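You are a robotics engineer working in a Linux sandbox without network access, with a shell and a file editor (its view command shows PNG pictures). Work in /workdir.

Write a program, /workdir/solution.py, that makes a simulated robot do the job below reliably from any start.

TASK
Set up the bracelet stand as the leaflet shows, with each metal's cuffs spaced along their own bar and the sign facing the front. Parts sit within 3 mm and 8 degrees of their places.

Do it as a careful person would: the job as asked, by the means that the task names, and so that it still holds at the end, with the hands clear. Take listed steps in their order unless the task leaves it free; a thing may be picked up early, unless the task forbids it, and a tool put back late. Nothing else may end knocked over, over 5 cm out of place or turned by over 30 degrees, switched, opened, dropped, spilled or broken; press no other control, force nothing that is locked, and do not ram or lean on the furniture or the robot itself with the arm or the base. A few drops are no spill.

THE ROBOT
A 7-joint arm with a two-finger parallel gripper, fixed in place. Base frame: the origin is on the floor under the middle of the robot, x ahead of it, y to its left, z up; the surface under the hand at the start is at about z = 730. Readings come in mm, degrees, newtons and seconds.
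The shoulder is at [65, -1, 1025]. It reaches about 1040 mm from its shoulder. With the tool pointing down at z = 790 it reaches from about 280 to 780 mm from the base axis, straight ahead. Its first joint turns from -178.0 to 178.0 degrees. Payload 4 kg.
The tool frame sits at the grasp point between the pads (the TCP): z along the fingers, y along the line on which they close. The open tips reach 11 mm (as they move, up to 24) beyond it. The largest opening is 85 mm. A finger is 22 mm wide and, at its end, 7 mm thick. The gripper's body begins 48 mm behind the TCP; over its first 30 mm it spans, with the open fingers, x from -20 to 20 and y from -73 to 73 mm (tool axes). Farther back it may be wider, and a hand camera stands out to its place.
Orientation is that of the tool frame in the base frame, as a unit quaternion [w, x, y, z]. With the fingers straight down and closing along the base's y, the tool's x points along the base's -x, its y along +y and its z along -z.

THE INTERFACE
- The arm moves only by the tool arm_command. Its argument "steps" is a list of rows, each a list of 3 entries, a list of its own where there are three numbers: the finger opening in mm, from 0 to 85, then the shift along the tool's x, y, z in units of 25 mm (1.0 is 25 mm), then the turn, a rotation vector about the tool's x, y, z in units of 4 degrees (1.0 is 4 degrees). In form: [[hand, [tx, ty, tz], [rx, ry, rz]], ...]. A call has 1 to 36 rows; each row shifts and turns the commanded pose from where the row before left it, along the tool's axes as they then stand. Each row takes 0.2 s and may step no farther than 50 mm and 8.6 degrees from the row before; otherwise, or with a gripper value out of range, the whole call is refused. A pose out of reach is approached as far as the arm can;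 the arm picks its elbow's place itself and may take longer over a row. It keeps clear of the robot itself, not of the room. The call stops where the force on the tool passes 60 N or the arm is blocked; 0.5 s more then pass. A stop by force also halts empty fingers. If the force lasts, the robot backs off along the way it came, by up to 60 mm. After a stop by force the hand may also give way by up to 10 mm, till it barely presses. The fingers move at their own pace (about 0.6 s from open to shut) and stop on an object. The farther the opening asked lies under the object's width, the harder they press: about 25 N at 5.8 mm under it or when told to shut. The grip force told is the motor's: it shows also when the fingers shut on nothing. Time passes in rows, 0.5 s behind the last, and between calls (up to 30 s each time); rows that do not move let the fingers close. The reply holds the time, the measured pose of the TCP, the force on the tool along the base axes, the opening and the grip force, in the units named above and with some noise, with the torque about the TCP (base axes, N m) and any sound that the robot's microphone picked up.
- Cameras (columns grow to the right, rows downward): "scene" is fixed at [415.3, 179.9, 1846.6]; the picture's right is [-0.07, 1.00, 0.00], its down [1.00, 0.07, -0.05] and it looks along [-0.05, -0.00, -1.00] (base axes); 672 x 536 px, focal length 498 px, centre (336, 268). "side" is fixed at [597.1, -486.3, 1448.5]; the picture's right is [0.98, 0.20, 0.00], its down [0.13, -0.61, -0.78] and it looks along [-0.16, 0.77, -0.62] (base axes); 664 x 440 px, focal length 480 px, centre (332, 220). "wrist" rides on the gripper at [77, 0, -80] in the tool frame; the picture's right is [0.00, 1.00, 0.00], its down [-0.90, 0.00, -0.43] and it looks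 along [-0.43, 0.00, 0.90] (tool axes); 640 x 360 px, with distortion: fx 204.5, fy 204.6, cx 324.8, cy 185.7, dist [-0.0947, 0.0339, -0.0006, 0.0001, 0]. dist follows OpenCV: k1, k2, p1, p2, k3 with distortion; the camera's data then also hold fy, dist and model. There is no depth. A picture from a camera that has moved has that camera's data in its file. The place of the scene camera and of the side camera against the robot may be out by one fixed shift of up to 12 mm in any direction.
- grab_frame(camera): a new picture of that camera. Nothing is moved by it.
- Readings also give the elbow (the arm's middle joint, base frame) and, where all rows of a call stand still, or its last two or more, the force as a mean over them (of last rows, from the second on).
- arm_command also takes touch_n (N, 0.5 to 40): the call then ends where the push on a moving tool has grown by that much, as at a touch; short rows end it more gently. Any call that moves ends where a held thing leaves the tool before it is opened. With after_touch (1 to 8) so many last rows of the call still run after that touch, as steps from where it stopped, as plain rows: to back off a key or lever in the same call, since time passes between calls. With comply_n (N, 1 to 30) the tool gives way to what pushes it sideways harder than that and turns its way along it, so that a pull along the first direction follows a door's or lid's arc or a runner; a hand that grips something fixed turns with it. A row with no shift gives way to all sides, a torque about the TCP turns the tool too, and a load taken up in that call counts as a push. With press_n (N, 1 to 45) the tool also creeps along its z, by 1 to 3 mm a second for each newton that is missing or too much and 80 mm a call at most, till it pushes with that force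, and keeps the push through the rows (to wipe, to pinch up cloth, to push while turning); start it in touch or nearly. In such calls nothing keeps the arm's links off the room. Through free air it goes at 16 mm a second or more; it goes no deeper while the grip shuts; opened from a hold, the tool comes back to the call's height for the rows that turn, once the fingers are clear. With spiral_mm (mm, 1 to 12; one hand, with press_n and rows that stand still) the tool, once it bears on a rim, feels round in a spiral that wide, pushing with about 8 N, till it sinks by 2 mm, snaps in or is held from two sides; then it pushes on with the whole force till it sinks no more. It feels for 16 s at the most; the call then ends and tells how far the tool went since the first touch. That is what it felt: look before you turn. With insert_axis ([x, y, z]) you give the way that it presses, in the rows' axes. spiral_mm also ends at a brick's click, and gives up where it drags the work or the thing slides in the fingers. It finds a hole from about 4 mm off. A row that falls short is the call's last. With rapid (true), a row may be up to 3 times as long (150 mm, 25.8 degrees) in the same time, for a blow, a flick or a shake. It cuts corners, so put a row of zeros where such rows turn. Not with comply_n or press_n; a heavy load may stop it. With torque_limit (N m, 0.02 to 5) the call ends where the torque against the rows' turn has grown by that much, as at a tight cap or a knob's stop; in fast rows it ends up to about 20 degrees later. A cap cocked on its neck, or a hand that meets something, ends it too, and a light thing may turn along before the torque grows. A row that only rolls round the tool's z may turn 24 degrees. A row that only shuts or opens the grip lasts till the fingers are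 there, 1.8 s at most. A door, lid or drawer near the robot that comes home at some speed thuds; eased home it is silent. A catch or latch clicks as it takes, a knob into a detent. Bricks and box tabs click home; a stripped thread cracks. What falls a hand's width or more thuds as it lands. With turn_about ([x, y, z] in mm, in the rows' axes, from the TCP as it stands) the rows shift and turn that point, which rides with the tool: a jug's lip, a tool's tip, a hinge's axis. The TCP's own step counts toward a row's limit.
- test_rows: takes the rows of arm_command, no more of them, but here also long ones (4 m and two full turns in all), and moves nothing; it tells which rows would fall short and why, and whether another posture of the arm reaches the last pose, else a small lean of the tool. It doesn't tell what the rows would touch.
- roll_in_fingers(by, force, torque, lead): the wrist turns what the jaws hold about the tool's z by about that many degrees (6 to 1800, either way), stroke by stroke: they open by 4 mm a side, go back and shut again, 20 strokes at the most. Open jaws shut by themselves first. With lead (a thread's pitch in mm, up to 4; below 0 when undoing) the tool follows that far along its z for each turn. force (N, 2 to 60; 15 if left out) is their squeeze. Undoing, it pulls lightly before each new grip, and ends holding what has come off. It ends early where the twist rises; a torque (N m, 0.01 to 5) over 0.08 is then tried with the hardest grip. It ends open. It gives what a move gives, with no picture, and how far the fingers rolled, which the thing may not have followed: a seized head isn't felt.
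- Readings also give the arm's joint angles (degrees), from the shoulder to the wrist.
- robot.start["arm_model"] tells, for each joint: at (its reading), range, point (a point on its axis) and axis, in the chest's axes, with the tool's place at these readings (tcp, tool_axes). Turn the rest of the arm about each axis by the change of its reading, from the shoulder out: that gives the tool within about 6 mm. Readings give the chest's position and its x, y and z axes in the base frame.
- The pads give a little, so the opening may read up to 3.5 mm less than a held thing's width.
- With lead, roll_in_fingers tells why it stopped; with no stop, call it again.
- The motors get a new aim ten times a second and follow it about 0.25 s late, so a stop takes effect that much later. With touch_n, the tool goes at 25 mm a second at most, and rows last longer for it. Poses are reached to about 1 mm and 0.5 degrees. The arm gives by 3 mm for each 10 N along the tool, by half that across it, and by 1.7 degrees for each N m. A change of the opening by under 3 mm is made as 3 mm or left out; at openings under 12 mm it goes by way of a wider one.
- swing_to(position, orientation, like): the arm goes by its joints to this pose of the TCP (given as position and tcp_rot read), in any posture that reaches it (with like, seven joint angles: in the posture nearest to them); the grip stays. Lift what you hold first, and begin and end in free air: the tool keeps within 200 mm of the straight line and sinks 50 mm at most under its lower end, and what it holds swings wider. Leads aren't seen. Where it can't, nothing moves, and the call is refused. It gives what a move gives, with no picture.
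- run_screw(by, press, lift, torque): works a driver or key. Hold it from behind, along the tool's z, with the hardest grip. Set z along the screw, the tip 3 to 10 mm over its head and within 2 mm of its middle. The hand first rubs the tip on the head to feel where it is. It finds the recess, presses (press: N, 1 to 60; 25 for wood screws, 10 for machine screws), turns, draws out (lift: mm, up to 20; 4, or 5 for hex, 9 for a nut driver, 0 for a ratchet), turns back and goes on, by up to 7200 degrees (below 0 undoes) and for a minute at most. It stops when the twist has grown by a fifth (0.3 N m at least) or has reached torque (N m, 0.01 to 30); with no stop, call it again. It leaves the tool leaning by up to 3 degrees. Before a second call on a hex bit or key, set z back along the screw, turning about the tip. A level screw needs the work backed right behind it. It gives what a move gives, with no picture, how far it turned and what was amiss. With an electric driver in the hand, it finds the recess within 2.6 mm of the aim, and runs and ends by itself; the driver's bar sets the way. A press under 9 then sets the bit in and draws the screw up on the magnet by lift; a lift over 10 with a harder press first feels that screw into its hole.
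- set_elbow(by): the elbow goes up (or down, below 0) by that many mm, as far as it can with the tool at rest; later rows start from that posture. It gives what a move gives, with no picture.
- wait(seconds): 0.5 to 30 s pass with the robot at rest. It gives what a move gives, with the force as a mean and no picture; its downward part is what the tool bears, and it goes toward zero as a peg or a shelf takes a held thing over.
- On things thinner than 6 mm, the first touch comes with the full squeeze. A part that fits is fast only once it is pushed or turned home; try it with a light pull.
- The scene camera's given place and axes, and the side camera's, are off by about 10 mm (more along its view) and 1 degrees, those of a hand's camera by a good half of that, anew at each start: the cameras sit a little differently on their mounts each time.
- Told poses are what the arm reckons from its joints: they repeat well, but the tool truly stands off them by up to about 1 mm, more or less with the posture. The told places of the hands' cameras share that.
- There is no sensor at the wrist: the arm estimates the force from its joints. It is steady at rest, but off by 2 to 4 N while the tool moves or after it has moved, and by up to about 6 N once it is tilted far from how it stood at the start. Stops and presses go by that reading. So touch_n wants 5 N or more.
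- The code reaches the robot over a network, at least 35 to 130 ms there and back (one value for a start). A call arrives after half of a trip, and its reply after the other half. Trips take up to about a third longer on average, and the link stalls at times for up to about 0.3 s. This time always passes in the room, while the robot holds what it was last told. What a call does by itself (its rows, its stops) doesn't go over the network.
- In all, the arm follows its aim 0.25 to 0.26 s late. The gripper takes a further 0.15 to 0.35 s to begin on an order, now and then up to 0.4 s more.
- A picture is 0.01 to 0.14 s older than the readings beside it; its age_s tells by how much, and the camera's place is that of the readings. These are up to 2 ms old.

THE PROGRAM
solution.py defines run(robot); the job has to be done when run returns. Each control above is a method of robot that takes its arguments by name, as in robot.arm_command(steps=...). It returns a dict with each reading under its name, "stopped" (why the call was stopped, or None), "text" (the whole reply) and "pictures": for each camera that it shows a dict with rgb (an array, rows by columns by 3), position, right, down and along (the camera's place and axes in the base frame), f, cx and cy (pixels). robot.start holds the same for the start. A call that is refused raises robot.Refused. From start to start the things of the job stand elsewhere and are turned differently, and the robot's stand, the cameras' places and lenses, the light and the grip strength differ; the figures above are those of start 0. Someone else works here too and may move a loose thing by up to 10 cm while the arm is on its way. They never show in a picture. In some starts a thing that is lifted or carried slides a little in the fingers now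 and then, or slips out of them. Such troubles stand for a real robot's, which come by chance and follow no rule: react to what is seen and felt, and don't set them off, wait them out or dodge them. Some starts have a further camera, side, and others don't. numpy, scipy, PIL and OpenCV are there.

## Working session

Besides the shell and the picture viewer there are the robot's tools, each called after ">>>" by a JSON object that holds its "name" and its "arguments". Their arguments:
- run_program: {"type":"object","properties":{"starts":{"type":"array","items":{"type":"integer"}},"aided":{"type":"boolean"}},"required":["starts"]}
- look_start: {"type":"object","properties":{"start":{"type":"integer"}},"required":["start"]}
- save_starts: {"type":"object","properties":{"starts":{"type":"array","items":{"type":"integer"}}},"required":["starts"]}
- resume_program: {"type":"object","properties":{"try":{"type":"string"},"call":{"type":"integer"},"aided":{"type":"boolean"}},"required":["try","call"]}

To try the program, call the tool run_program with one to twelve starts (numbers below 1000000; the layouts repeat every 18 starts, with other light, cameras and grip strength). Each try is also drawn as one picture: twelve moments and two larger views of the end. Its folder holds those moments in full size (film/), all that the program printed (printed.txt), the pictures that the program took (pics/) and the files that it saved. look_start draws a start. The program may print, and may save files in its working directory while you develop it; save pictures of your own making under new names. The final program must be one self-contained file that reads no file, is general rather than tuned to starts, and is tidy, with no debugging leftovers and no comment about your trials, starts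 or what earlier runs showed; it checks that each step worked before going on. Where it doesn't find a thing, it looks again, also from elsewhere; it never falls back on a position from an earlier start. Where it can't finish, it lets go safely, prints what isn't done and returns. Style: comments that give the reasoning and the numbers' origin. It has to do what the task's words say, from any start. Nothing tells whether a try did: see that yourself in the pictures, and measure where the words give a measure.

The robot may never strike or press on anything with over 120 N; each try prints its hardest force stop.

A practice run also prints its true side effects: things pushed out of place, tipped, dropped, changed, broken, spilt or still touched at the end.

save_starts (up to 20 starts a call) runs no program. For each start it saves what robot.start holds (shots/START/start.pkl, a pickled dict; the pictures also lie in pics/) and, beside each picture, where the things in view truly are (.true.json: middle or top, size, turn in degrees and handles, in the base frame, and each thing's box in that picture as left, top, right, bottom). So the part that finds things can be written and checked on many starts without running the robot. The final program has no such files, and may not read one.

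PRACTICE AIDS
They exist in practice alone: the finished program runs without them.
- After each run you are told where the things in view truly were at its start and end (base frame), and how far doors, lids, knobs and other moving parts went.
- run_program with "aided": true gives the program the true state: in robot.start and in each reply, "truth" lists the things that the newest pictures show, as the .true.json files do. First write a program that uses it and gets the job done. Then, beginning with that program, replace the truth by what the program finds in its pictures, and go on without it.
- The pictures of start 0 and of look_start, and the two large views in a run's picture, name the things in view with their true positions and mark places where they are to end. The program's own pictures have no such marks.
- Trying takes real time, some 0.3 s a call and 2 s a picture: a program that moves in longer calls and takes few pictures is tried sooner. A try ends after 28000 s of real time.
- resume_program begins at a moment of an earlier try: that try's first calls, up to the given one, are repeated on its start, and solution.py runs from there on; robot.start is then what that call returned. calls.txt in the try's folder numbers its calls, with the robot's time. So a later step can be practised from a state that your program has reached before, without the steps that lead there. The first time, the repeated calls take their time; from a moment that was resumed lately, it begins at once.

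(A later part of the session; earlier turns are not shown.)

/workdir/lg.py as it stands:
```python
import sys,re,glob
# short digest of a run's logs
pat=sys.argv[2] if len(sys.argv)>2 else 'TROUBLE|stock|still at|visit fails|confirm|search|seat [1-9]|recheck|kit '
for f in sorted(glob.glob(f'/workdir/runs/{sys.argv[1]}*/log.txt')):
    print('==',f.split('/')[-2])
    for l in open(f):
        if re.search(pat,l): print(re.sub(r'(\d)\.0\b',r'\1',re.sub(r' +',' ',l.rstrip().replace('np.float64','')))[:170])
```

>>> {"name": "run_program", "arguments": {"starts": [13,1,7,9,14,15]}}

```text
start 13: the program ran to its end; ended at 1072 s after 573 calls; force stops 0; side effects: none; picture: runs/022_start13/film.png
truly, at the start (base frame, mm): stepped side middle [491.0, 384.0, 811.0], turned -90.0 degrees; stepped side middle [491.0, 336.0, 811.0], turned -90.0 degrees; velvet bar middle [481.0, 284.0, 751.0], turned 0.0 degrees; velvet bar middle [481.0, 229.0, 751.0], turned 0.0 degrees; velvet bar middle [481.0, 174.0, 751.0], turned 0.0 degrees; copper cuff middle [451.0, -328.0, 776.0], turned -90.0 degrees; copper cuff middle [351.0, -280.0, 776.0], turned -90.0 degrees; copper cuff middle [551.0, -376.0, 776.0], turned -90.0 degrees; brass cuff middle [351.0, -376.0, 776.0], turned -90.0 degrees; brass cuff middle [451.0, -280.0, 776.0], turned -90.0 degrees; brass cuff middle [551.0, -328.0, 776.0], turned -90.0 degrees; aluminium cuff middle [551.0, -280.0, 776.0], turned -90.0 degrees; aluminium cuff middle [451.0, -376.0, 776.0], turned -90.0 degrees; aluminium cuff middle [351.0, -328.0, 776.0], turned -90.0 degrees; shop sign middle [319.0, 244.0, 760.0], turned -90.0 degrees; ring post middle [585.0, -73.0, 776.0], turned 81.0 degrees
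truly, at the end (base frame, mm): stepped side middle [421.0, 107.0, 816.0], turned -90.0 degrees; stepped side middle [421.0, -93.0, 816.0], turned -90.0 degrees; velvet bar middle [483.0, 7.0, 878.0], turned -90.0 degrees; velvet bar middle [421.0, 8.0, 848.0], turned -90.0 degrees; velvet bar middle [359.0, 8.0, 818.0], turned -90.0 degrees; copper cuff middle [359.0, 7.0, 805.0], turned -88.0 degrees; copper cuff middle [361.0, 62.0, 805.0], turned -90.0 degrees; copper cuff middle [358.0, -48.0, 805.0], turned -90.0 degrees; brass cuff middle [420.0, 61.0, 835.0], turned -90.0 degrees; brass cuff middle [420.0, 7.0, 835.0], turned -90.0 degrees; brass cuff middle [420.0, -48.0, 835.0], turned -90.0 degrees; aluminium cuff middle [482.0, -48.0, 865.0], turned -90.0 degrees; aluminium cuff middle [483.0, 7.0, 865.0], turned -90.0 degrees; aluminium cuff middle [482.0, 63.0, 865.0], turned -90.0 degrees; shop sign middle [317.0, 7.0, 765.0], turned -90.0 degrees; ring post middle [381.0, -153.0, 782.0], turned -90.0 degrees
Trouble: the side slipped out of the fingers.
Trouble: the sign slipped out of the fingers.
The stand is set up.

start 1: the program ran to its end; ended at 1553 s after 708 calls; force stops 0; side effects: none; picture: runs/022_start1/film.png
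truly, at the start (base frame, mm): stepped side middle [252.0, 583.0, 811.0], turned -45.0 degrees; stepped side middle [286.0, 549.0, 811.0], turned -45.0 degrees; velvet bar middle [316.0, 506.0, 751.0], turned 45.0 degrees; velvet bar middle [355.0, 467.0, 751.0], turned 45.0 degrees; velvet bar middle [394.0, 428.0, 751.0], turned 45.0 degrees; copper cuff middle [728.0, 52.0, 776.0], turned -45.0 degrees; copper cuff middle [623.0, 15.0, 776.0], turned -45.0 degrees; copper cuff middle [832.0, 88.0, 776.0], turned -45.0 degrees; brass cuff middle [691.0, -53.0, 776.0], turned -45.0 degrees; brass cuff middle [694.0, 86.0, 776.0], turned -45.0 degrees; brass cuff middle [798.0, 122.0, 776.0], turned -45.0 degrees; aluminium cuff middle [764.0, 156.0, 776.0], turned -45.0 degrees; aluminium cuff middle [762.0, 18.0, 776.0], turned -45.0 degrees; aluminium cuff middle [657.0, -19.0, 776.0], turned -45.0 degrees; shop sign middle [230.0, 363.0, 760.0], turned -45.0 degrees; ring post middle [375.0, 148.0, 767.0], turned -104.0 degrees
truly, at the end (base frame, mm): stepped side middle [399.0, 337.0, 816.0], turned -45.0 degrees; stepped side middle [540.0, 196.0, 816.0], turned -45.0 degrees; velvet bar middle [513.0, 310.0, 878.0], turned -45.0 degrees; velvet bar middle [469.0, 267.0, 848.0], turned -45.0 degrees; velvet bar middle [425.0, 223.0, 818.0], turned -45.0 degrees; copper cuff middle [426.0, 223.0, 805.0], turned -45.0 degrees; copper cuff middle [387.0, 262.0, 805.0], turned -45.0 degrees; copper cuff middle [465.0, 183.0, 805.0], turned -45.0 degrees; brass cuff middle [430.0, 305.0, 835.0], turned -45.0 degrees; brass cuff middle [468.0, 265.0, 835.0], turned -44.0 degrees; brass cuff middle [507.0, 227.0, 835.0], turned -45.0 degrees; aluminium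 cuff middle [550.0, 270.0, 865.0], turned 135.0 degrees; aluminium cuff middle [512.0, 308.0, 865.0], turned -43.0 degrees; aluminium cuff middle [472.0, 349.0, 865.0], turned -44.0 degrees; shop sign middle [230.0, 363.0, 760.0], turned -45.0 degrees; ring post middle [162.0, -108.0, 57.0], turned -31.0 degrees
Trouble: the bar slipped out of the fingers.
Trouble: the aluminium cuff slipped out of the fingers.
Trouble: the brass cuff slipped out of the fingers.
Trouble: there is no clear way for the hand.
Trouble: the post slipped out of the fingers.
Stopped: the post is nowhere to be seen.
Not in place: post, brass ring, silver ring, sign.

start 7: the program ran to its end; ended at 1802 s after 881 calls; force stops 0; side effects: none; picture: runs/022_start7/film.png
truly, at the start (base frame, mm): stepped side middle [491.0, 334.0, 811.0], turned -90.0 degrees; stepped side middle [491.0, 286.0, 811.0], turned -90.0 degrees; velvet bar middle [481.0, 234.0, 751.0], turned 0.0 degrees; velvet bar middle [481.0, 179.0, 751.0], turned 0.0 degrees; velvet bar middle [481.0, 124.0, 751.0], turned 0.0 degrees; copper cuff middle [451.0, -378.0, 776.0], turned -90.0 degrees; copper cuff middle [351.0, -330.0, 776.0], turned -90.0 degrees; copper cuff middle [551.0, -426.0, 776.0], turned -90.0 degrees; brass cuff middle [351.0, -426.0, 776.0], turned -90.0 degrees; brass cuff middle [451.0, -330.0, 776.0], turned -90.0 degrees; brass cuff middle [551.0, -378.0, 776.0], turned -90.0 degrees; aluminium cuff middle [551.0, -330.0, 776.0], turned -90.0 degrees; aluminium cuff middle [451.0, -426.0, 776.0], turned -90.0 degrees; aluminium cuff middle [351.0, -378.0, 776.0], turned -90.0 degrees; shop sign middle [319.0, 194.0, 760.0], turned -90.0 degrees; ring post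 middle [643.0, 92.0, 767.0], turned -41.0 degrees
truly, at the end (base frame, mm): stepped side middle [420.0, 57.0, 816.0], turned -90.0 degrees; stepped side middle [420.0, -143.0, 816.0], turned -90.0 degrees; velvet bar middle [482.0, -42.0, 878.0], turned -90.0 degrees; velvet bar middle [420.0, -43.0, 848.0], turned -90.0 degrees; velvet bar middle [358.0, -43.0, 818.0], turned -90.0 degrees; copper cuff middle [359.0, -42.0, 805.0], turned -89.0 degrees; copper cuff middle [358.0, 12.0, 805.0], turned -89.0 degrees; copper cuff middle [356.0, -97.0, 805.0], turned 90.0 degrees; brass cuff middle [418.0, 13.0, 835.0], turned -90.0 degrees; brass cuff middle [419.0, -41.0, 835.0], turned -89.0 degrees; brass cuff middle [418.0, -98.0, 835.0], turned -89.0 degrees; aluminium cuff middle [481.0, -97.0, 865.0], turned 91.0 degrees; aluminium cuff middle [482.0, -43.0, 865.0], turned -89.0 degrees; aluminium cuff middle [484.0, 13.0, 865.0], turned -89.0 degrees; shop sign middle [317.0, -43.0, 765.0], turned -90.0 degrees; ring post middle [381.0, -203.0, 782.0], turned 0.0 degrees
Trouble: the bar slipped out of the fingers.
Trouble: the aluminium cuff slipped out of the fingers.
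Trouble: the aluminium cuff is not where it was.
Trouble: the aluminium cuff slipped out of the fingers.
Trouble: the fingers, at 0 mm, do not hold the aluminium cuff as they should.
Trouble: the brass cuff slipped out of the fingers.
Trouble: the copper cuff slipped out of the fingers.
Trouble: the copper cuff slipped out of the fingers.
Trouble: the post slipped out of the fingers.
Trouble: the sign slipped out of the fingers.
The stand is set up.

start 9: the program ran to its end; ended at 1998 s after 938 calls; force stops 0; side effects: none; picture: runs/022_start9/film.png
truly, at the start (base frame, mm): stepped side middle [217.0, 619.0, 811.0], turned -45.0 degrees; stepped side middle [251.0, 585.0, 811.0], turned -45.0 degrees; velvet bar middle [281.0, 541.0, 751.0], turned 45.0 degrees; velvet bar middle [320.0, 502.0, 751.0], turned 45.0 degrees; velvet bar middle [359.0, 463.0, 751.0], turned 45.0 degrees; copper cuff middle [692.0, 87.0, 776.0], turned -45.0 degrees; copper cuff middle [588.0, 50.0, 776.0], turned -45.0 degrees; copper cuff middle [797.0, 124.0, 776.0], turned -45.0 degrees; brass cuff middle [655.0, -18.0, 776.0], turned -45.0 degrees; brass cuff middle [658.0, 121.0, 776.0], turned -45.0 degrees; brass cuff middle [763.0, 158.0, 776.0], turned -45.0 degrees; aluminium cuff middle [729.0, 192.0, 776.0], turned -45.0 degrees; aluminium cuff middle [726.0, 53.0, 776.0], turned -45.0 degrees; aluminium cuff middle [622.0, 16.0, 776.0], turned -45.0 degrees; shop sign middle [194.0, 398.0, 760.0], turned -45.0 degrees; ring post middle [510.0, 560.0, 767.0], turned 20.0 degrees
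truly, at the end (base frame, mm): stepped side middle [364.0, 374.0, 816.0], turned -45.0 degrees; stepped side middle [504.0, 231.0, 816.0], turned -45.0 degrees; velvet bar middle [478.0, 346.0, 878.0], turned -45.0 degrees; velvet bar middle [434.0, 302.0, 848.0], turned -45.0 degrees; velvet bar middle [390.0, 259.0, 818.0], turned -45.0 degrees; copper cuff middle [390.0, 258.0, 805.0], turned -45.0 degrees; copper cuff middle [352.0, 299.0, 805.0], turned -45.0 degrees; copper cuff middle [428.0, 218.0, 805.0], turned -45.0 degrees; brass cuff middle [395.0, 340.0, 835.0], turned -44.0 degrees; brass cuff middle [434.0, 302.0, 835.0], turned -45.0 degrees; brass cuff middle [472.0, 263.0, 835.0], turned -45.0 degrees; aluminium cuff middle [516.0, 307.0, 865.0], turned -45.0 degrees; aluminium cuff middle [478.0, 346.0, 865.0], turned -45.0 degrees; aluminium cuff middle [438.0, 385.0, 865.0], turned -45.0 degrees; shop sign middle [360.0, 229.0, 765.0], turned -45.0 degrees; ring post middle [519.0, 161.0, 782.0], turned 135.0 degrees
Trouble: the side slipped out of the fingers.
Trouble: the bar is not where it was.
Trouble: the aluminium cuff slipped out of the fingers.
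Trouble: the brass cuff slipped out of the fingers.
Trouble: the copper cuff slipped out of the fingers.
Trouble: the copper cuff slipped out of the fingers.
Trouble: the post slipped out of the fingers.
Trouble: the brass ring slipped out of the fingers.
Trouble: the silver ring slipped out of the fingers.
The stand is set up.

start 14: the program ran to its end; ended at 3115 s after 1363 calls; force stops 0; side effects: display sign on the floor; picture: runs/022_start14/film.png
truly, at the start (base frame, mm): stepped side middle [111.0, 654.0, 811.0], turned -45.0 degrees; stepped side middle [145.0, 620.0, 811.0], turned -45.0 degrees; velvet bar middle [175.0, 576.0, 751.0], turned 45.0 degrees; velvet bar middle [214.0, 537.0, 751.0], turned 45.0 degrees; velvet bar middle [252.0, 499.0, 751.0], turned 45.0 degrees; copper cuff middle [586.0, 122.0, 776.0], turned -45.0 degrees; copper cuff middle [482.0, 86.0, 776.0], turned -45.0 degrees; copper cuff middle [691.0, 159.0, 776.0], turned -45.0 degrees; brass cuff middle [549.0, 18.0, 776.0], turned -45.0 degrees; brass cuff middle [552.0, 156.0, 776.0], turned -45.0 degrees; brass cuff middle [657.0, 193.0, 776.0], turned -45.0 degrees; aluminium cuff middle [623.0, 227.0, 776.0], turned -45.0 degrees; aluminium cuff middle [620.0, 88.0, 776.0], turned -45.0 degrees; aluminium cuff middle [515.0, 52.0, 776.0], turned -45.0 degrees; shop sign middle [88.0, 433.0, 760.0], turned -45.0 degrees; ring post middle [641.0, 345.0, 767.0], turned 140.0 degrees
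truly, at the end (base frame, mm): stepped side middle [257.0, 409.0, 816.0], turned -45.0 degrees; stepped side middle [398.0, 267.0, 816.0], turned -45.0 degrees; velvet bar middle [284.0, 294.0, 818.0], turned 135.0 degrees; velvet bar middle [373.0, 381.0, 878.0], turned 135.0 degrees; velvet bar middle [328.0, 338.0, 848.0], turned 135.0 degrees; copper cuff middle [284.0, 293.0, 805.0], turned -45.0 degrees; copper cuff middle [244.0, 332.0, 805.0], turned -45.0 degrees; copper cuff middle [320.0, 254.0, 805.0], turned -44.0 degrees; brass cuff middle [289.0, 377.0, 835.0], turned -45.0 degrees; brass cuff middle [327.0, 337.0, 835.0], turned -45.0 degrees; brass cuff middle [365.0, 298.0, 835.0], turned -45.0 degrees; aluminium cuff middle [411.0, 342.0, 865.0], turned -45.0 degrees; aluminium cuff middle [372.0, 380.0, 865.0], turned -45.0 degrees; aluminium cuff middle [333.0, 421.0, 865.0], turned -45.0 degrees; shop sign middle [-24.0, 340.0, 3.0], turned -57.0 degrees; ring post middle [413.0, 196.0, 782.0], turned 44.0 degrees
Trouble: the side slipped out of the fingers.
Trouble: the copper cuff slipped out of the fingers.
Trouble: the sign slipped out of the fingers.
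Trouble: the sign is not where it was.
Trouble: the sign is not where it was.
Trouble: the sign is not where it was.
Trouble: the sign is not where it was.
Trouble: the sign is not where it was.
Trouble: the sign is not where it was.
Trouble: the sign is not where it was.
Trouble: the sign is not where it was.
Trouble: the sign is not where it was.
Trouble: the sign is not where it was.
Stopped: the troubles do not end.
Not in place: copper cuff, sign.

start 15: the program ran to its end; ended at 1373 s after 520 calls; force stops 0; side effects: none; picture: runs/022_start15/film.png
truly, at the start (base frame, mm): stepped side middle [441.0, 284.0, 811.0], turned -90.0 degrees; stepped side middle [441.0, 236.0, 811.0], turned -90.0 degrees; velvet bar middle [431.0, 184.0, 751.0], turned 0.0 degrees; velvet bar middle [431.0, 129.0, 751.0], turned 0.0 degrees; velvet bar middle [431.0, 74.0, 751.0], turned 0.0 degrees; copper cuff middle [401.0, -428.0, 776.0], turned -90.0 degrees; copper cuff middle [301.0, -380.0, 776.0], turned -90.0 degrees; copper cuff middle [501.0, -476.0, 776.0], turned -90.0 degrees; brass cuff middle [301.0, -476.0, 776.0], turned -90.0 degrees; brass cuff middle [401.0, -380.0, 776.0], turned -90.0 degrees; brass cuff middle [501.0, -428.0, 776.0], turned -90.0 degrees; aluminium cuff middle [501.0, -380.0, 776.0], turned -90.0 degrees; aluminium cuff middle [401.0, -476.0, 776.0], turned -90.0 degrees; aluminium cuff middle [301.0, -428.0, 776.0], turned -90.0 degrees; shop sign middle [269.0, 144.0, 760.0], turned -90.0 degrees; ring post middle [572.0, -155.0, 767.0], turned -123.0 degrees
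truly, at the end (base frame, mm): stepped side middle [371.0, 7.0, 816.0], turned -90.0 degrees; stepped side middle [371.0, -193.0, 816.0], turned -90.0 degrees; velvet bar middle [433.0, -93.0, 878.0], turned -90.0 degrees; velvet bar middle [371.0, -93.0, 848.0], turned -90.0 degrees; velvet bar middle [309.0, -93.0, 818.0], turned -90.0 degrees; copper cuff middle [401.0, -428.0, 776.0], turned -89.0 degrees; copper cuff middle [301.0, -380.0, 776.0], turned -90.0 degrees; copper cuff middle [501.0, -476.0, 776.0], turned -90.0 degrees; brass cuff middle [301.0, -476.0, 776.0], turned -90.0 degrees; brass cuff middle [401.0, -380.0, 776.0], turned -90.0 degrees; brass cuff middle [501.0, -428.0, 776.0], turned -90.0 degrees; aluminium cuff middle [432.0, -92.0, 865.0], turned -89.0 degrees; aluminium cuff middle [433.0, -38.0, 865.0], turned -89.0 degrees; aluminium cuff middle [383.0, -414.0, 766.0], turned -25.0 degrees; shop sign middle [269.0, 144.0, 760.0], turned -90.0 degrees; ring post middle [572.0, -155.0, 767.0], turned -123.0 degrees
Trouble: the side does not go into its place.
Trouble: the side catches on something.
Trouble: the aluminium cuff slipped out of the fingers.
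Stopped: there is no room to grip the aluminium cuff.
Not in place: aluminium cuff, brass cuff, brass cuff, brass cuff, copper cuff, copper cuff, copper cuff, post, brass ring, silver ring, sign.
```

```bash
cd /workdir && python3 lg.py 022_start15 'DROP|TROUBLE|confirm [sa]|seat|recheck|plan s|side at|slid|in hand|down' | sed -n '1,48p' | cut -c1-135; python3 lg.py 022_start15 'DROP|TROUBLE|confirm|shove' | tail -3;  python3 lg.py 022_start14 'DROP|TROUBLE|confirm sign|still at sign' | tail -n +5 | head -9;  python3 lg.py 022_start1/ 'DROP|TROUBLE' | tail -3
```

```text
== 022_start15
[49] plan side 4.8 9 1 [100. 0. 0. 0. 0. 0.]
[52] side at [-329.1 69.63 -5.14 -0.09 0.18 0.03] moved [0.86 0.07 0.22 0.01 0.13 0.06] 0.94
[54] down False [ 0.86 0.53 0.04 0.1 0.03 -0.15] [0, 0.4, 1.6] [36.3, 28.8, 2.3, 110.2, 7.6, 32.9, -40.4]
[56] in hand [ 0.3 0.68 -0.06 0.06 -0.12 0.18] 0.91 117 9.2
[58] in hand [ 0.18 0.63 0.1 0.11 -0.19 0.21] 0.9 146 8.8
[60] in hand [ 0.2 0.61 0.09 0.05 -0.12 0.09] 0.79 115 8.8
[62] seat 0 True [ 0.62 -0.33 9.38] [-0.2, -0.8, -0.9] [-33.2, 19.3, 4.1, 123.8, -15, 29.7, 49.5]
[65] in hand [ 0.19 0.55 -0.02 0.07 0.02 0.1 ] 0.78 118 8.8
[67] seat 1 False [-0.02 -1.12 8.47] [-8.3, 3.5, 19.6] [-38.9, 18.7, -1.5, 125.8, -15.8, 26.3, 51.3]
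[70] in hand [-0.17 0.55 -0.59 0.12 1.55 0.06] 0.83 124 8.8
[70] slid [-0.47 -0.12 -0.52 0.06 1.68 -0.12]
[72] seat 2 False [0.17 4.87 6.28] [5.8, 1.2, 11.6] [-32.5, 21.6, 1.5, 120, -7.1, 33.4, 39.7]
[75] in hand [ 0.03 0.62 0.5 0.05 -1.95 0.14] 0.79 147 8.8
[75] slid [-0.27 -0.05 0.56 -0.01 -1.83 -0.04]
[77] seat 3 False [0.44 0.38 7.46] [-3.3, 0, 15.9] [-42.7, 18.6, -4.5, 127.6, -20.3, 23.1, 56.4]
[82] in hand [0.12 0.56 0.01 0.14 0.06 0.02] 0.84 116 8.8
[84] seat 4 False [0.35 0.8 6.48] [-1.1, 0.7, 12.3] [-31, 21.4, 3.8, 120, -8.3, 34.3, 41.2]
[87] in hand [ 0.13 0.55 0.05 0.02 -0.51 0.19] 0.77 115 8.8
[89] seat 5 False [0.62 3.74 9.61] [4.1, 2.1, 19.9] [-46.4, 18.4, -8.7, 127.8, -18.7, 22.2, 55.3]
[94] in hand [-0.03 0.41 0.81 0.03 -2.29 0.34] 0.59 142 8.8
[94] in hand [-0.84 0.12 5.81 -0.06 -2.44 0.77] 0.47 149 8.8
[94] in hand [-1.31 -0.23 9.14 -0.17 -1.66 1.2 ] 0.49 154 8.8
[94] slid [-0.33 -0.27 0.86 -0.03 -2.17 0.15]
[96] seat 6 True [-6.66 -3.55 15.04] [-1, 0.4, 1.3] [-32.8, 17.6, -1.6, 124.8, -1.1, 28.2, 32.2]
[97] TROUBLE the side does not go into its place [ 93.53 6.91 138.06] 203.5
[121] confirm side [-328.91 63.69 1.25 -5.56 -0. 0.07] 0.83 0.56 3 -5
[121] plan side 4.4 9 1 [100. 0. 0. 0. 0. 0.]
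[125] side at [-328.72 63.76 1.39 -5.49 0.03 0.01] moved [ 0.19 0.06 0.14 0.07 0.04 -0.05] 0.95
[127] down False [-0.28 -0.36 -0.38 0.22 0.24 0.12] [-1.8, -0.1, 1.9] [22.9, 31.9, -13.9, 103.2, 14.4, 43.1, 134.9]
[129] in hand [ 0.09 0.43 -0.11 -0.1 -0.3 -0.08] 0.91 137 9.2
[131] in hand [ 0.07 0.36 -0.1 -0.03 -0.27 -0.05] 0.9 137 8.8
[135] in hand [ 0.04 0.39 0.14 0. -0.14 0.01] 0.92 138 8.8
[137] seat 0 False [0.44 0.35 1.07] [0.5, 1, 2.3] [-12.1, 22, 31.1, 125, -34.3, 32.7, -111]
[140] plan side 4.9 9 1 [-100. 0. 0. 0. 0. 0.]
[142] side at [-376.77 69.61 -4.66 0.12 -0.01 0.04] moved [ 0.7 -0.06 0.59 0.12 0.22 0.26] 0.98
[144] down False [-0.25 0.49 -0.14 0.28 0.03 -0.32] [1.8, 0.5, 2.7] [29.8, 36.1, -8.9, 94.9, 6.6, 49.2, -41.1]
[146] in hand [ 0.15 0.59 0.4 0.3 -0.08 0.15] 0.93 102 9.2
[147] TROUBLE the side catches on something [-376.73 81.92 111.56] 322.3
[171] confirm side [-377.06 68.71 -4.38 0.12 -0. -0.01] 0.82 0.53 3 -4.3
[171] plan side 4.8 9 1 [-100. 0. 0. 0. 0. 0.]
[173] side at [-376.8 68.68 -4.51 0.1 0.22 -0.1 ] moved [ 0.26 -0.03 -0.14 -0.01 0.22 -0.08] 0.96
[175] down False [ 1.33 0.61 -0.45 -0.02 -0.07 -0.1 ] [-0.7, 0.3, 0.5] [42.6, 31.5, 3.9, 104.5, 6.8, 36.5, -44.8]
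[177] in hand [ 0.01 0.55 0.71 0.11 -0.49 0.08] 0.77 118 8.8
[179] in hand [ 0.04 0.54 0.73 0.1 -0.43 0.13] 0.86 118 8.8
[181] in hand [ 0.06 0.53 0.69 0.09 -0.4 0.08] 0.88 118 8.8
[183] seat 0 False [-0.14 -0.02 1.1 ] [-0.6, -0.1, 2.4] [8, 14.3, 8, 134.9, -5.3, 21, 4.3]
[191] down False [-0.02 0.06 -0.31 -0.13 0.09 0.21] [-0.5, -1.3, 0.7] [11.4, 39.6, 3.8, 110.1, -7.2, 30.5, -2.7]
[492] confirm aluminium cuff [ 319.35 9.73 12.04 -139.85 -35.92 41.33] 0.68 0.33 3 -0.5
[492] plan shove aluminium cuff [54.67 6.06 0. ] [ 313.69 -25.37 36.38 -97.54 -108.94 -35.5 ]
[519] confirm aluminium cuff [ 321.13 13.69 11.39 60.68 -121.3 -19.71] 0.56 0.27 3 -1
[407] TROUBLE the copper cuff slipped out of the fingers [363.77 104.2 187.42] 811.9
[521] DROP sign s 299 [-48.24 -88.11 90.97]
[524] TROUBLE the sign slipped out of the fingers [-19.55 -90.36 149.58] 1045.4
[533] still at sign [(-220, -126, 1, 0.05), (-212, -87, -7, 0.02)]
[533] still at sign [(22, -117, 11, 0.13), (-12, -119, 16, 0.13)]
[543] confirm sign [ 28.7 -76.2 -20.37 91.85 -0.13 -0.07] 0 0.22 3 -3.9
[554] confirm sign [-11.55 -76.01 -20.84 90.3 0.37 0.7 ] 0.1 0.23 3 -4.4
[561] confirm sign [ -60.33 -125.85 25.18 0.07 156.13 89.36] 0.66 0.3 3 1.3
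[576] TROUBLE the sign is not where it was [ -62.43 -112.88 89.62] 1189.6
```

```bash
cd /workdir && ls && wc -l src/*.py && ls runs | tail -30
```

```text
build.py
cal7.pkl
calls.py
clr.py
core.py
cover.py
dbg.py
drops.py
e1.py
e10.py
e11.py
e12.py
e13.py
e14.py
e15.py
e16.py
e17.py
e18.py
e19.py
e2.py
e20.py
e21.py
e22.py
e23.py
e3.py
e4.py
e5.py
e6.py
e7.py
e8.py
e9.py
ed.py
exp1.py
exp2.py
exp3.py
exp4.py
extra.py
lg.py
lib0.py
m1.py
m2.py
m3.py
m4.py
m5.py
m6.py
meas.py
mont.py
off.py
pic.py
pics
runs
shots
show.py
slips.py
solution.py
src
src_v1
src_v2
src_v3
src_v4
src_v5
src_v6
start0
t1.py
t10.py
t11.py
t12.py
t13.py
t14.py
t15.py
t16.py
t17.py
t18.py
t19.py
t2.py
t20.py
t21.py
t22.py
t23.py
t24.py
t25.py
t26.py
t27.py
t28.py
t29.py
t3.py
t30.py
t31.py
t32.py
t33.py
t34.py
t35.py
t36.py
t37.py
t38.py
t39.py
t4.py
t40.py
t41.py
t42.py
t43.py
t44.py
t45.py
t46.py
t47.py
t48.py
t49.py
t5.py
t50.py
t51.py
t52.py
t6.py
t7.py
t8.py
t9.py
v
x_drop.py
x_run.py
x_survey.py
   248 src/a_geometry.py
   184 src/b_kit.py
   299 src/c_vision.py
   126 src/d_arm.py
   216 src/e_bench.py
   270 src/f_parts.py
   328 src/g_survey.py
   203 src/h_plan.py
   291 src/i_job.py
  2165 total
015_start34
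016_start35
016_start44
016_start45
016_start48
017_start44
017_start45
017_start48
018_start0
018_start1
018_start5
018_start6
019_start0
019_start11
019_start13
019_start6
020_start16
020_start3
020_start6
020_start8
021_start11
021_start13
021_start3
021_start8
022_start1
022_start13
022_start14
022_start15
022_start7
022_start9
```

```bash
cd /workdir && cat src/i_job.py
```

```text
# ---------------------------------------------------------------- taking and setting a part

def fit_in_hand(bench, view, start):
    """The held part's pose in the tool as the view shows it, and how well it fits.

    Between the pads it can slide down, and swing if it is held beside its middle.
    """
    part, tool = bench.held, bench.tool
    at_pads = turn(Y, np.degrees(np.arctan2(-tool[2, 0], -tool[2, 2])))              # z points down
    lever = apply(inverse(at_pads) @ start, part.shape.middle)[0]
    T, share, seen = refit(bench, part, [view], tool @ start,
                           (0.2, 0.3, 3, 0.3, 3 if abs(lever) > 8 else 0.4, 0.3),
                           axes=inverse(start) @ at_pads)
    log('  in hand', to_twist(inverse(tool) @ T @ inverse(bench.in_hand)), round(share, 2), seen, bench.arm.width)  # DBG
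    return inverse(tool) @ T, share


def follow_slide(bench):
    """Compares the held part with how it looked when taken: the errors of the fit cancel in that."""
    view, (then, share_then), skin = bench.look(), bench.as_seen, bench.held.shape.skin
    now, share = fit_in_hand(bench, view, bench.in_hand)
    for drop in (5, 10):
        if share < 0.75 * share_then:
            lower = pose(-drop * bench.tool[2, :3]) @ bench.in_hand
            now, share = max((now, share), fit_in_hand(bench, view, lower), key=lambda fit: fit[1])
    if share < 0.5 * share_then:
        bench.load = np.vstack([apply(turn(Y, swing), bench.load) for swing in range(-90, 91, 30)])
        raise Trouble(f"the {bench.held.name} has shifted in the fingers")
    slide = from_twist(to_twist(now @ inverse(then)) * (1, 0, 1, 0, 1, 0))           # along the pads
    if np.linalg.norm(apply(slide @ then, skin) - apply(then, skin), axis=1).max() > 2:
        log('  slid', to_twist(now @ inverse(then)))  # DBG
        bench.in_hand, bench.as_seen = slide @ bench.in_hand, (slide @ then, share_then)
        bench.load = apply(bench.in_hand, skin)


def let_go(bench):
    """Opens the fingers and draws them off."""
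    part, tool = bench.held, bench.tool
    bench.arm.set_fingers(bench.grip.opening)
    part.T, bench.held = tool @ bench.in_hand, None
    part.stood_at = part.T
    bench.move([backed(tool, part.overlook)], 15)


def put_back(bench):
    """Frees the hand after a trouble: lowers the part the way it came, as far as it goes."""
    part, way = bench.held, bench.way_out[::-1]
    if min(apart(bench.tool, T)[0] for T in along_path(way, 3)) > 8:
        bench.travel(way[0])
    bench.move([T for T in way if T[2, 3] < bench.tool[2, 3] + 1] or way[-1:], 10, touch=8)
    let_go(bench)
    part.lost, part.failed = True, part.failed + [way[-1]]


def fetch(bench, part, move):
    """Takes the part and lifts it clear."""
    arm, grip = bench.arm, move.grip
    part.stood_at = part.T
    bench.travel(backed(part.T @ grip.T, part.overlook), grip.opening)
    T, share, _ = refit(bench, part, [bench.look()], part.T, part.slack())
    log(part.name, 'at', to_twist(T), 'moved', to_twist(inverse(part.T) @ T), round(share, 2))  # DBG
    if share < part.good_fit:
        part.lost = True
        raise Trouble(f"the {part.name} is not where it was")
    way_out = [on @ inverse(part.T) @ T @ grip.T for on in [part.T] + move.way_out]
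    part.T, part.aims, at = T, part.aims + [move.place], way_out[0]
    above = backed(at, part.overlook)
    touched = bench.move([above, backed(at, 8)], 12, touch=8) or bench.move([at], 5, touch=8)
    log('  down', touched, to_twist(inverse(at) @ bench.tool), arm.reading['ft_force'], arm.reading['joint angles'])  # DBG
    if touched and bench.tool[2, 3] > at[2, 3] + 2.5:
        bench.move([above], 12)
        part.lost, part.failed = True, part.failed + [at]
        raise Trouble(f"the fingers met something at the {part.name}")
    arm.set_fingers(0)
    # The pads centre the part between them; otherwise it stays where it was.
    beside = to_twist(inverse(bench.tool) @ at)
    bench.held, bench.grip, bench.way_out = part, grip, way_out
    bench.in_hand = shift(beside[0], 0, beside[2]) @ inverse(grip.T)
    bench.load = apply(bench.in_hand, part.shape.skin)
    bench.as_seen = fit_in_hand(bench, bench.view(bench.picture()), bench.in_hand)
    if not bench.fingers_hold(grip) or bench.as_seen[1] < 0.6 * part.good_fit:
        width = arm.width
        let_go(bench)
        part.lost = True
        raise Trouble(f"the fingers, at {width:.0f} mm, do not hold the {part.name} as they should")
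    if bench.move(way_out[1:], 12, touch=7):         # more would lift the mat's end
        raise Trouble(f"the {part.name} catches on something")
    follow_slide(bench)


def seat(bench, part, place):
    """Sets the held part in the place, trying a little differently where it meets a rim."""
    for attempt in range(len(ASIDE)):
        way = part.way_in(place, attempt)
        bench.travel(way[0] @ inverse(bench.in_hand))
        follow_slide(bench)
        tools = [T @ inverse(bench.in_hand) for T in way]
        touched = bench.move(tools[:2], 12, touch=8) or bench.move(tools[2:], 3, touch=part.push)
        short = bench.tool[2, 3] - tools[-1][2, 3]
        log('  seat', attempt, touched, (bench.tool - tools[-1])[:3, 3], bench.arm.reading['ft_force'], bench.arm.reading['joint angles'])  # DBG
        if short < part.caught:
            return let_go(bench)
        bench.move([up(tools[0][2, 3] - bench.tool[2, 3]) @ bench.tool], 10)
    raise Trouble(f"the {part.name} does not go into its place")


def nudge(bench, cuff, place):
    """Shifts a cuff on its bar, if there is a grip for that: drawn off askew, it may lift the bar."""
    move = Planner(bench, cuff).move(cuff.T, place, [[up(2.5) @ cuff.T]])
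    if move:
        place = min((place @ twin for twin in cuff.twins), key=lambda twin: apart(twin, cuff.T)[1])
        log('plan nudge', cuff.name, round(move.room, 1), move.grip.width, to_twist(place))  # DBG
        fetch(bench, cuff, move)
        bench.move([T @ inverse(bench.in_hand) for T in straight_down(place, (2.5, 0.3))], 2, touch=8)
        let_go(bench)
        inspect(bench, cuff, place)
    return bool(move)


def shove(bench, part):
    """Pushes a part that lies too hemmed in for any grip into the open. Tells whether it could try."""
    planner = Planner(bench, part)
    for beside, by in itertools.product((0, 0.7, -0.7), planner.slides()):
        path = planner.push(by, beside)
        if path:
            log('plan shove', part.name, by, to_twist(path[1]))  # DBG
            bench.travel(path[0])
            part.lost = True
            if bench.move(path[1:2], 10, touch=7) or bench.move(path[2:3], 5, touch=10):
                log('  shove touched', bench.tool[:3, 3] - path[1][:3, 3])  # DBG
                path[3:] = [pose(-2 * unit(by)) @ bench.tool @ up(-back) for back in (0, 80)]
            else:
                part.T = part.stood_at = pose(by) @ part.T
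            bench.move(path[3:], 12)
            return True
    return False


def inspect(bench, part, place):
    """Measures a part that has been set at place; from low down too, if it seems not to be there."""
    views = [bench.look()]
    for more in (True, True, False):
        T, share, seen = refit(bench, part, views, place, part.seated_play)
        log('  inspect', part.name, to_twist(inverse(place) @ T), round(share, 2), seen, bench.arm.reading['clock'])  # DBG
        part.T = part.stood_at = T
        if more and (share < part.good_fit or not part.is_at(place)):
            views += low_look(bench, part, apply(place, part.shape.middle), views[1:])
        else:
            break
    part.lost = share < part.good_fit


def carry(bench, part, place):
    """Makes the part's next move towards place. Tells whether there is one."""
    if isinstance(part, Cuff) and part.off(place)[0] < 15 and nudge(bench, part, place):
        return True
    if isinstance(part, Post) and lean_of(part.T[:3, 2]) < 15:
        turn_of_peg(bench, part)
    if isinstance(part, Sign):
        read_sign(bench, part)
    move = Planner(bench, part).plan(place)
    if move:
        log('plan', part.name, round(move.room, 1), move.grip.width, len(move.way_out), to_twist(move.place))  # DBG
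        fetch(bench, part, move)
        seat(bench, part, move.place)
        inspect(bench, part, move.place)
    return bool(move)


# ---------------------------------------------------------------- the job

# One step of the leaflet: parts that are all alike, and their places in the order of filling.
Step = collections.namedtuple("Step", "parts places")


def note_metal(bench, part, views):
    part.metal = tint(bench, part, part.T, views) if part.colour is None else part.colour
    if part.metal is None:
        part.metal = tint(bench, part, part.T, low_look(bench, part, part.T[:3, 3], []))
    if part.metal is None:
        raise Stuck(f"the metal of a {part.name} is not to be made out")


def survey(bench):
    """Finds the kit, and returns the leaflet's steps."""
    sides = [Side("side", shift(*place, MAT_Z + TAB_DEPTH)) for place in SIDE_HOLDERS]
    bars = [Bar("bar", shift(u, v, MAT_Z + BAR_RADIUS) @ turn(Z, 90)) for u, v in BAR_PLACES]
    cuffs = [Cuff("cuff", T) for T in Cuff.racks]
    sign, post, rings = Sign("sign", Sign.racks[0]), Post("post"), [Ring("ring"), Ring("ring")]
    leaflet = Thing("leaflet", LEAFLET, shift(50, 230, TABLE_Z))
    bench.things = [*sides, *bars, *cuffs, sign, leaflet, post, *rings]
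    pictures = [find_stand(bench)] + tour(bench)
    share = bench.calibrate(pictures)
    if share < 0.7:                                  # over 0.9 is usual
        pictures += tour(bench, 40)
        if bench.calibrate(pictures) < 0.7:
            raise Stuck("the kit does not look as it should")
    log('survey', round(share, 2), to_twist(bench.frame), to_twist(bench.mount_error))  # DBG
    views = [bench.view(picture) for picture in pictures]
    find_leaflet(bench, leaflet, views)
    for part in (*sides, *bars, *cuffs, sign):
        part.T, share, _ = refit(bench, part, nearest(views, part.T[:3, 3], 4), part.T, part.play)
        part.lost = share < part.good_fit
        if share < 0.7: log('  kit', part.name, to_twist(part.T), round(share, 2))  # DBG
    for part in bench.things:
        if part.T is None:                           # post and rings may stand anywhere
            search(bench, part, views, WORK_AREA, 42 if part is post else 12)
        elif part.lost:
            find(bench, part)
    find_all(bench)
    for part in (*cuffs, *rings):
        note_metal(bench, part, views)
    log('metals', [c.metal.round(2).tolist() for c in sorted(cuffs, key=lambda c: -c.metal[0]) + rings])  # DBG
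    # Copper is the reddest of the metals and aluminium the least; brass is yellower than silver.
    cuffs.sort(key=lambda cuff: -cuff.metal[0])
    rings.sort(key=lambda ring: -ring.metal[1])
    steps = [Step(sides, [shift(u, 0, 0) for u in (SLOT_U, -SLOT_U)]),
             Step(bars, [shift(0, v, floor + BAR_END / 2) for v, floor in NOTCHES])]
    for k in (2, 1, 0):
        (v, floor), row = NOTCHES[k], sorted(cuffs[3 * k:3 * k + 3], key=lambda cuff: cuff.T[1, 3])
        hanging = floor + BAR_END / 2 + BAR_RADIUS + CUFF_WALL - CUFF_RADIUS
        steps.append(Step(row, [shift(u, v, hanging) for u in CUFF_PLACES]))
        for cuff in row:
            cuff.name = CUFF_METALS[k] + " cuff"
    steps.append(Step([post], [shift(*HOLE, 0)]))
    for k, (ring, metal) in enumerate(zip(rings, ("brass", "silver"))):
        ring.name = metal + " ring"
        steps.append(Step([ring], [shift(*HOLE, FLANGE_TOP + (k + 0.5) * RING_HEIGHT)]))
    return steps + [Step([sign], [shift(0, SIGN_V, -SIGN_DEPTH)])]


def empty_places(step):
    return [place for place in step.places if not any(part.is_at(place) for part in step.parts)]


def advance(bench, step):
    """Brings one of the step's parts nearer to the first of its empty places."""
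    place = empty_places(step)[0]
    spare = [part for part in step.parts if not any(part.is_at(other) for other in step.places)]
    spare.sort(key=lambda part: not part.aims)
    if not any(carry(bench, part, place) for part in spare) and not any(shove(bench, part) for part in spare):
        raise Stuck(f"there is no room to grip the {spare[0].name}")


def do_step(bench, step):
    """Fills the step's places; after any trouble it frees the hand, looks again and goes on."""
    for _ in range(8 + 3 * len(step.places)):
        try:
            if bench.held:
                put_back(bench)
            find_all(bench)
            if not empty_places(step):
                return
            advance(bench, step)
        except Trouble as trouble:
            print(f"Trouble: {trouble}.")
            log('TROUBLE', trouble, bench.tool[:3, 3], bench.arm.reading['clock'])  # DBG
    raise Stuck("the troubles do not end")


def review(bench):
    """Looks over the finished stand for parts that have left their places since."""
    recheck(bench, look_around(bench, (30, 0, 60), 230, (10, 90, 170)))


def leave(bench):
    """Sets down what the hand still holds, and takes the hand up and clear."""
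    for _ in range(2):
        try:
            if bench.held:
                put_back(bench)
        except Trouble:
            bench.way_out = [bench.tool, pose((*bench.tool[:2, 3], TABLE_Z + 25), bench.tool[:3, :3])][::-1]
    if bench.frame is not None and not bench.held:
        bench.visit(near_views(bench, BOARD[0], 430, 90))


def run(robot):
    bench, steps = Bench(robot), []
    try:
        steps = survey(bench)
        for step in steps:
            do_step(bench, step)
        review(bench)
        for step in steps:
            do_step(bench, step)
    except (Stuck, robot.Refused) as reason:
        print(f"Stopped: {reason}.")
    leave(bench)
    missing = [step.parts[0].name for step in steps for _ in empty_places(step)] if steps else ["all parts"]
    print("Not in place: " + ", ".join(missing) + "." if missing else "The stand is set up.")
```

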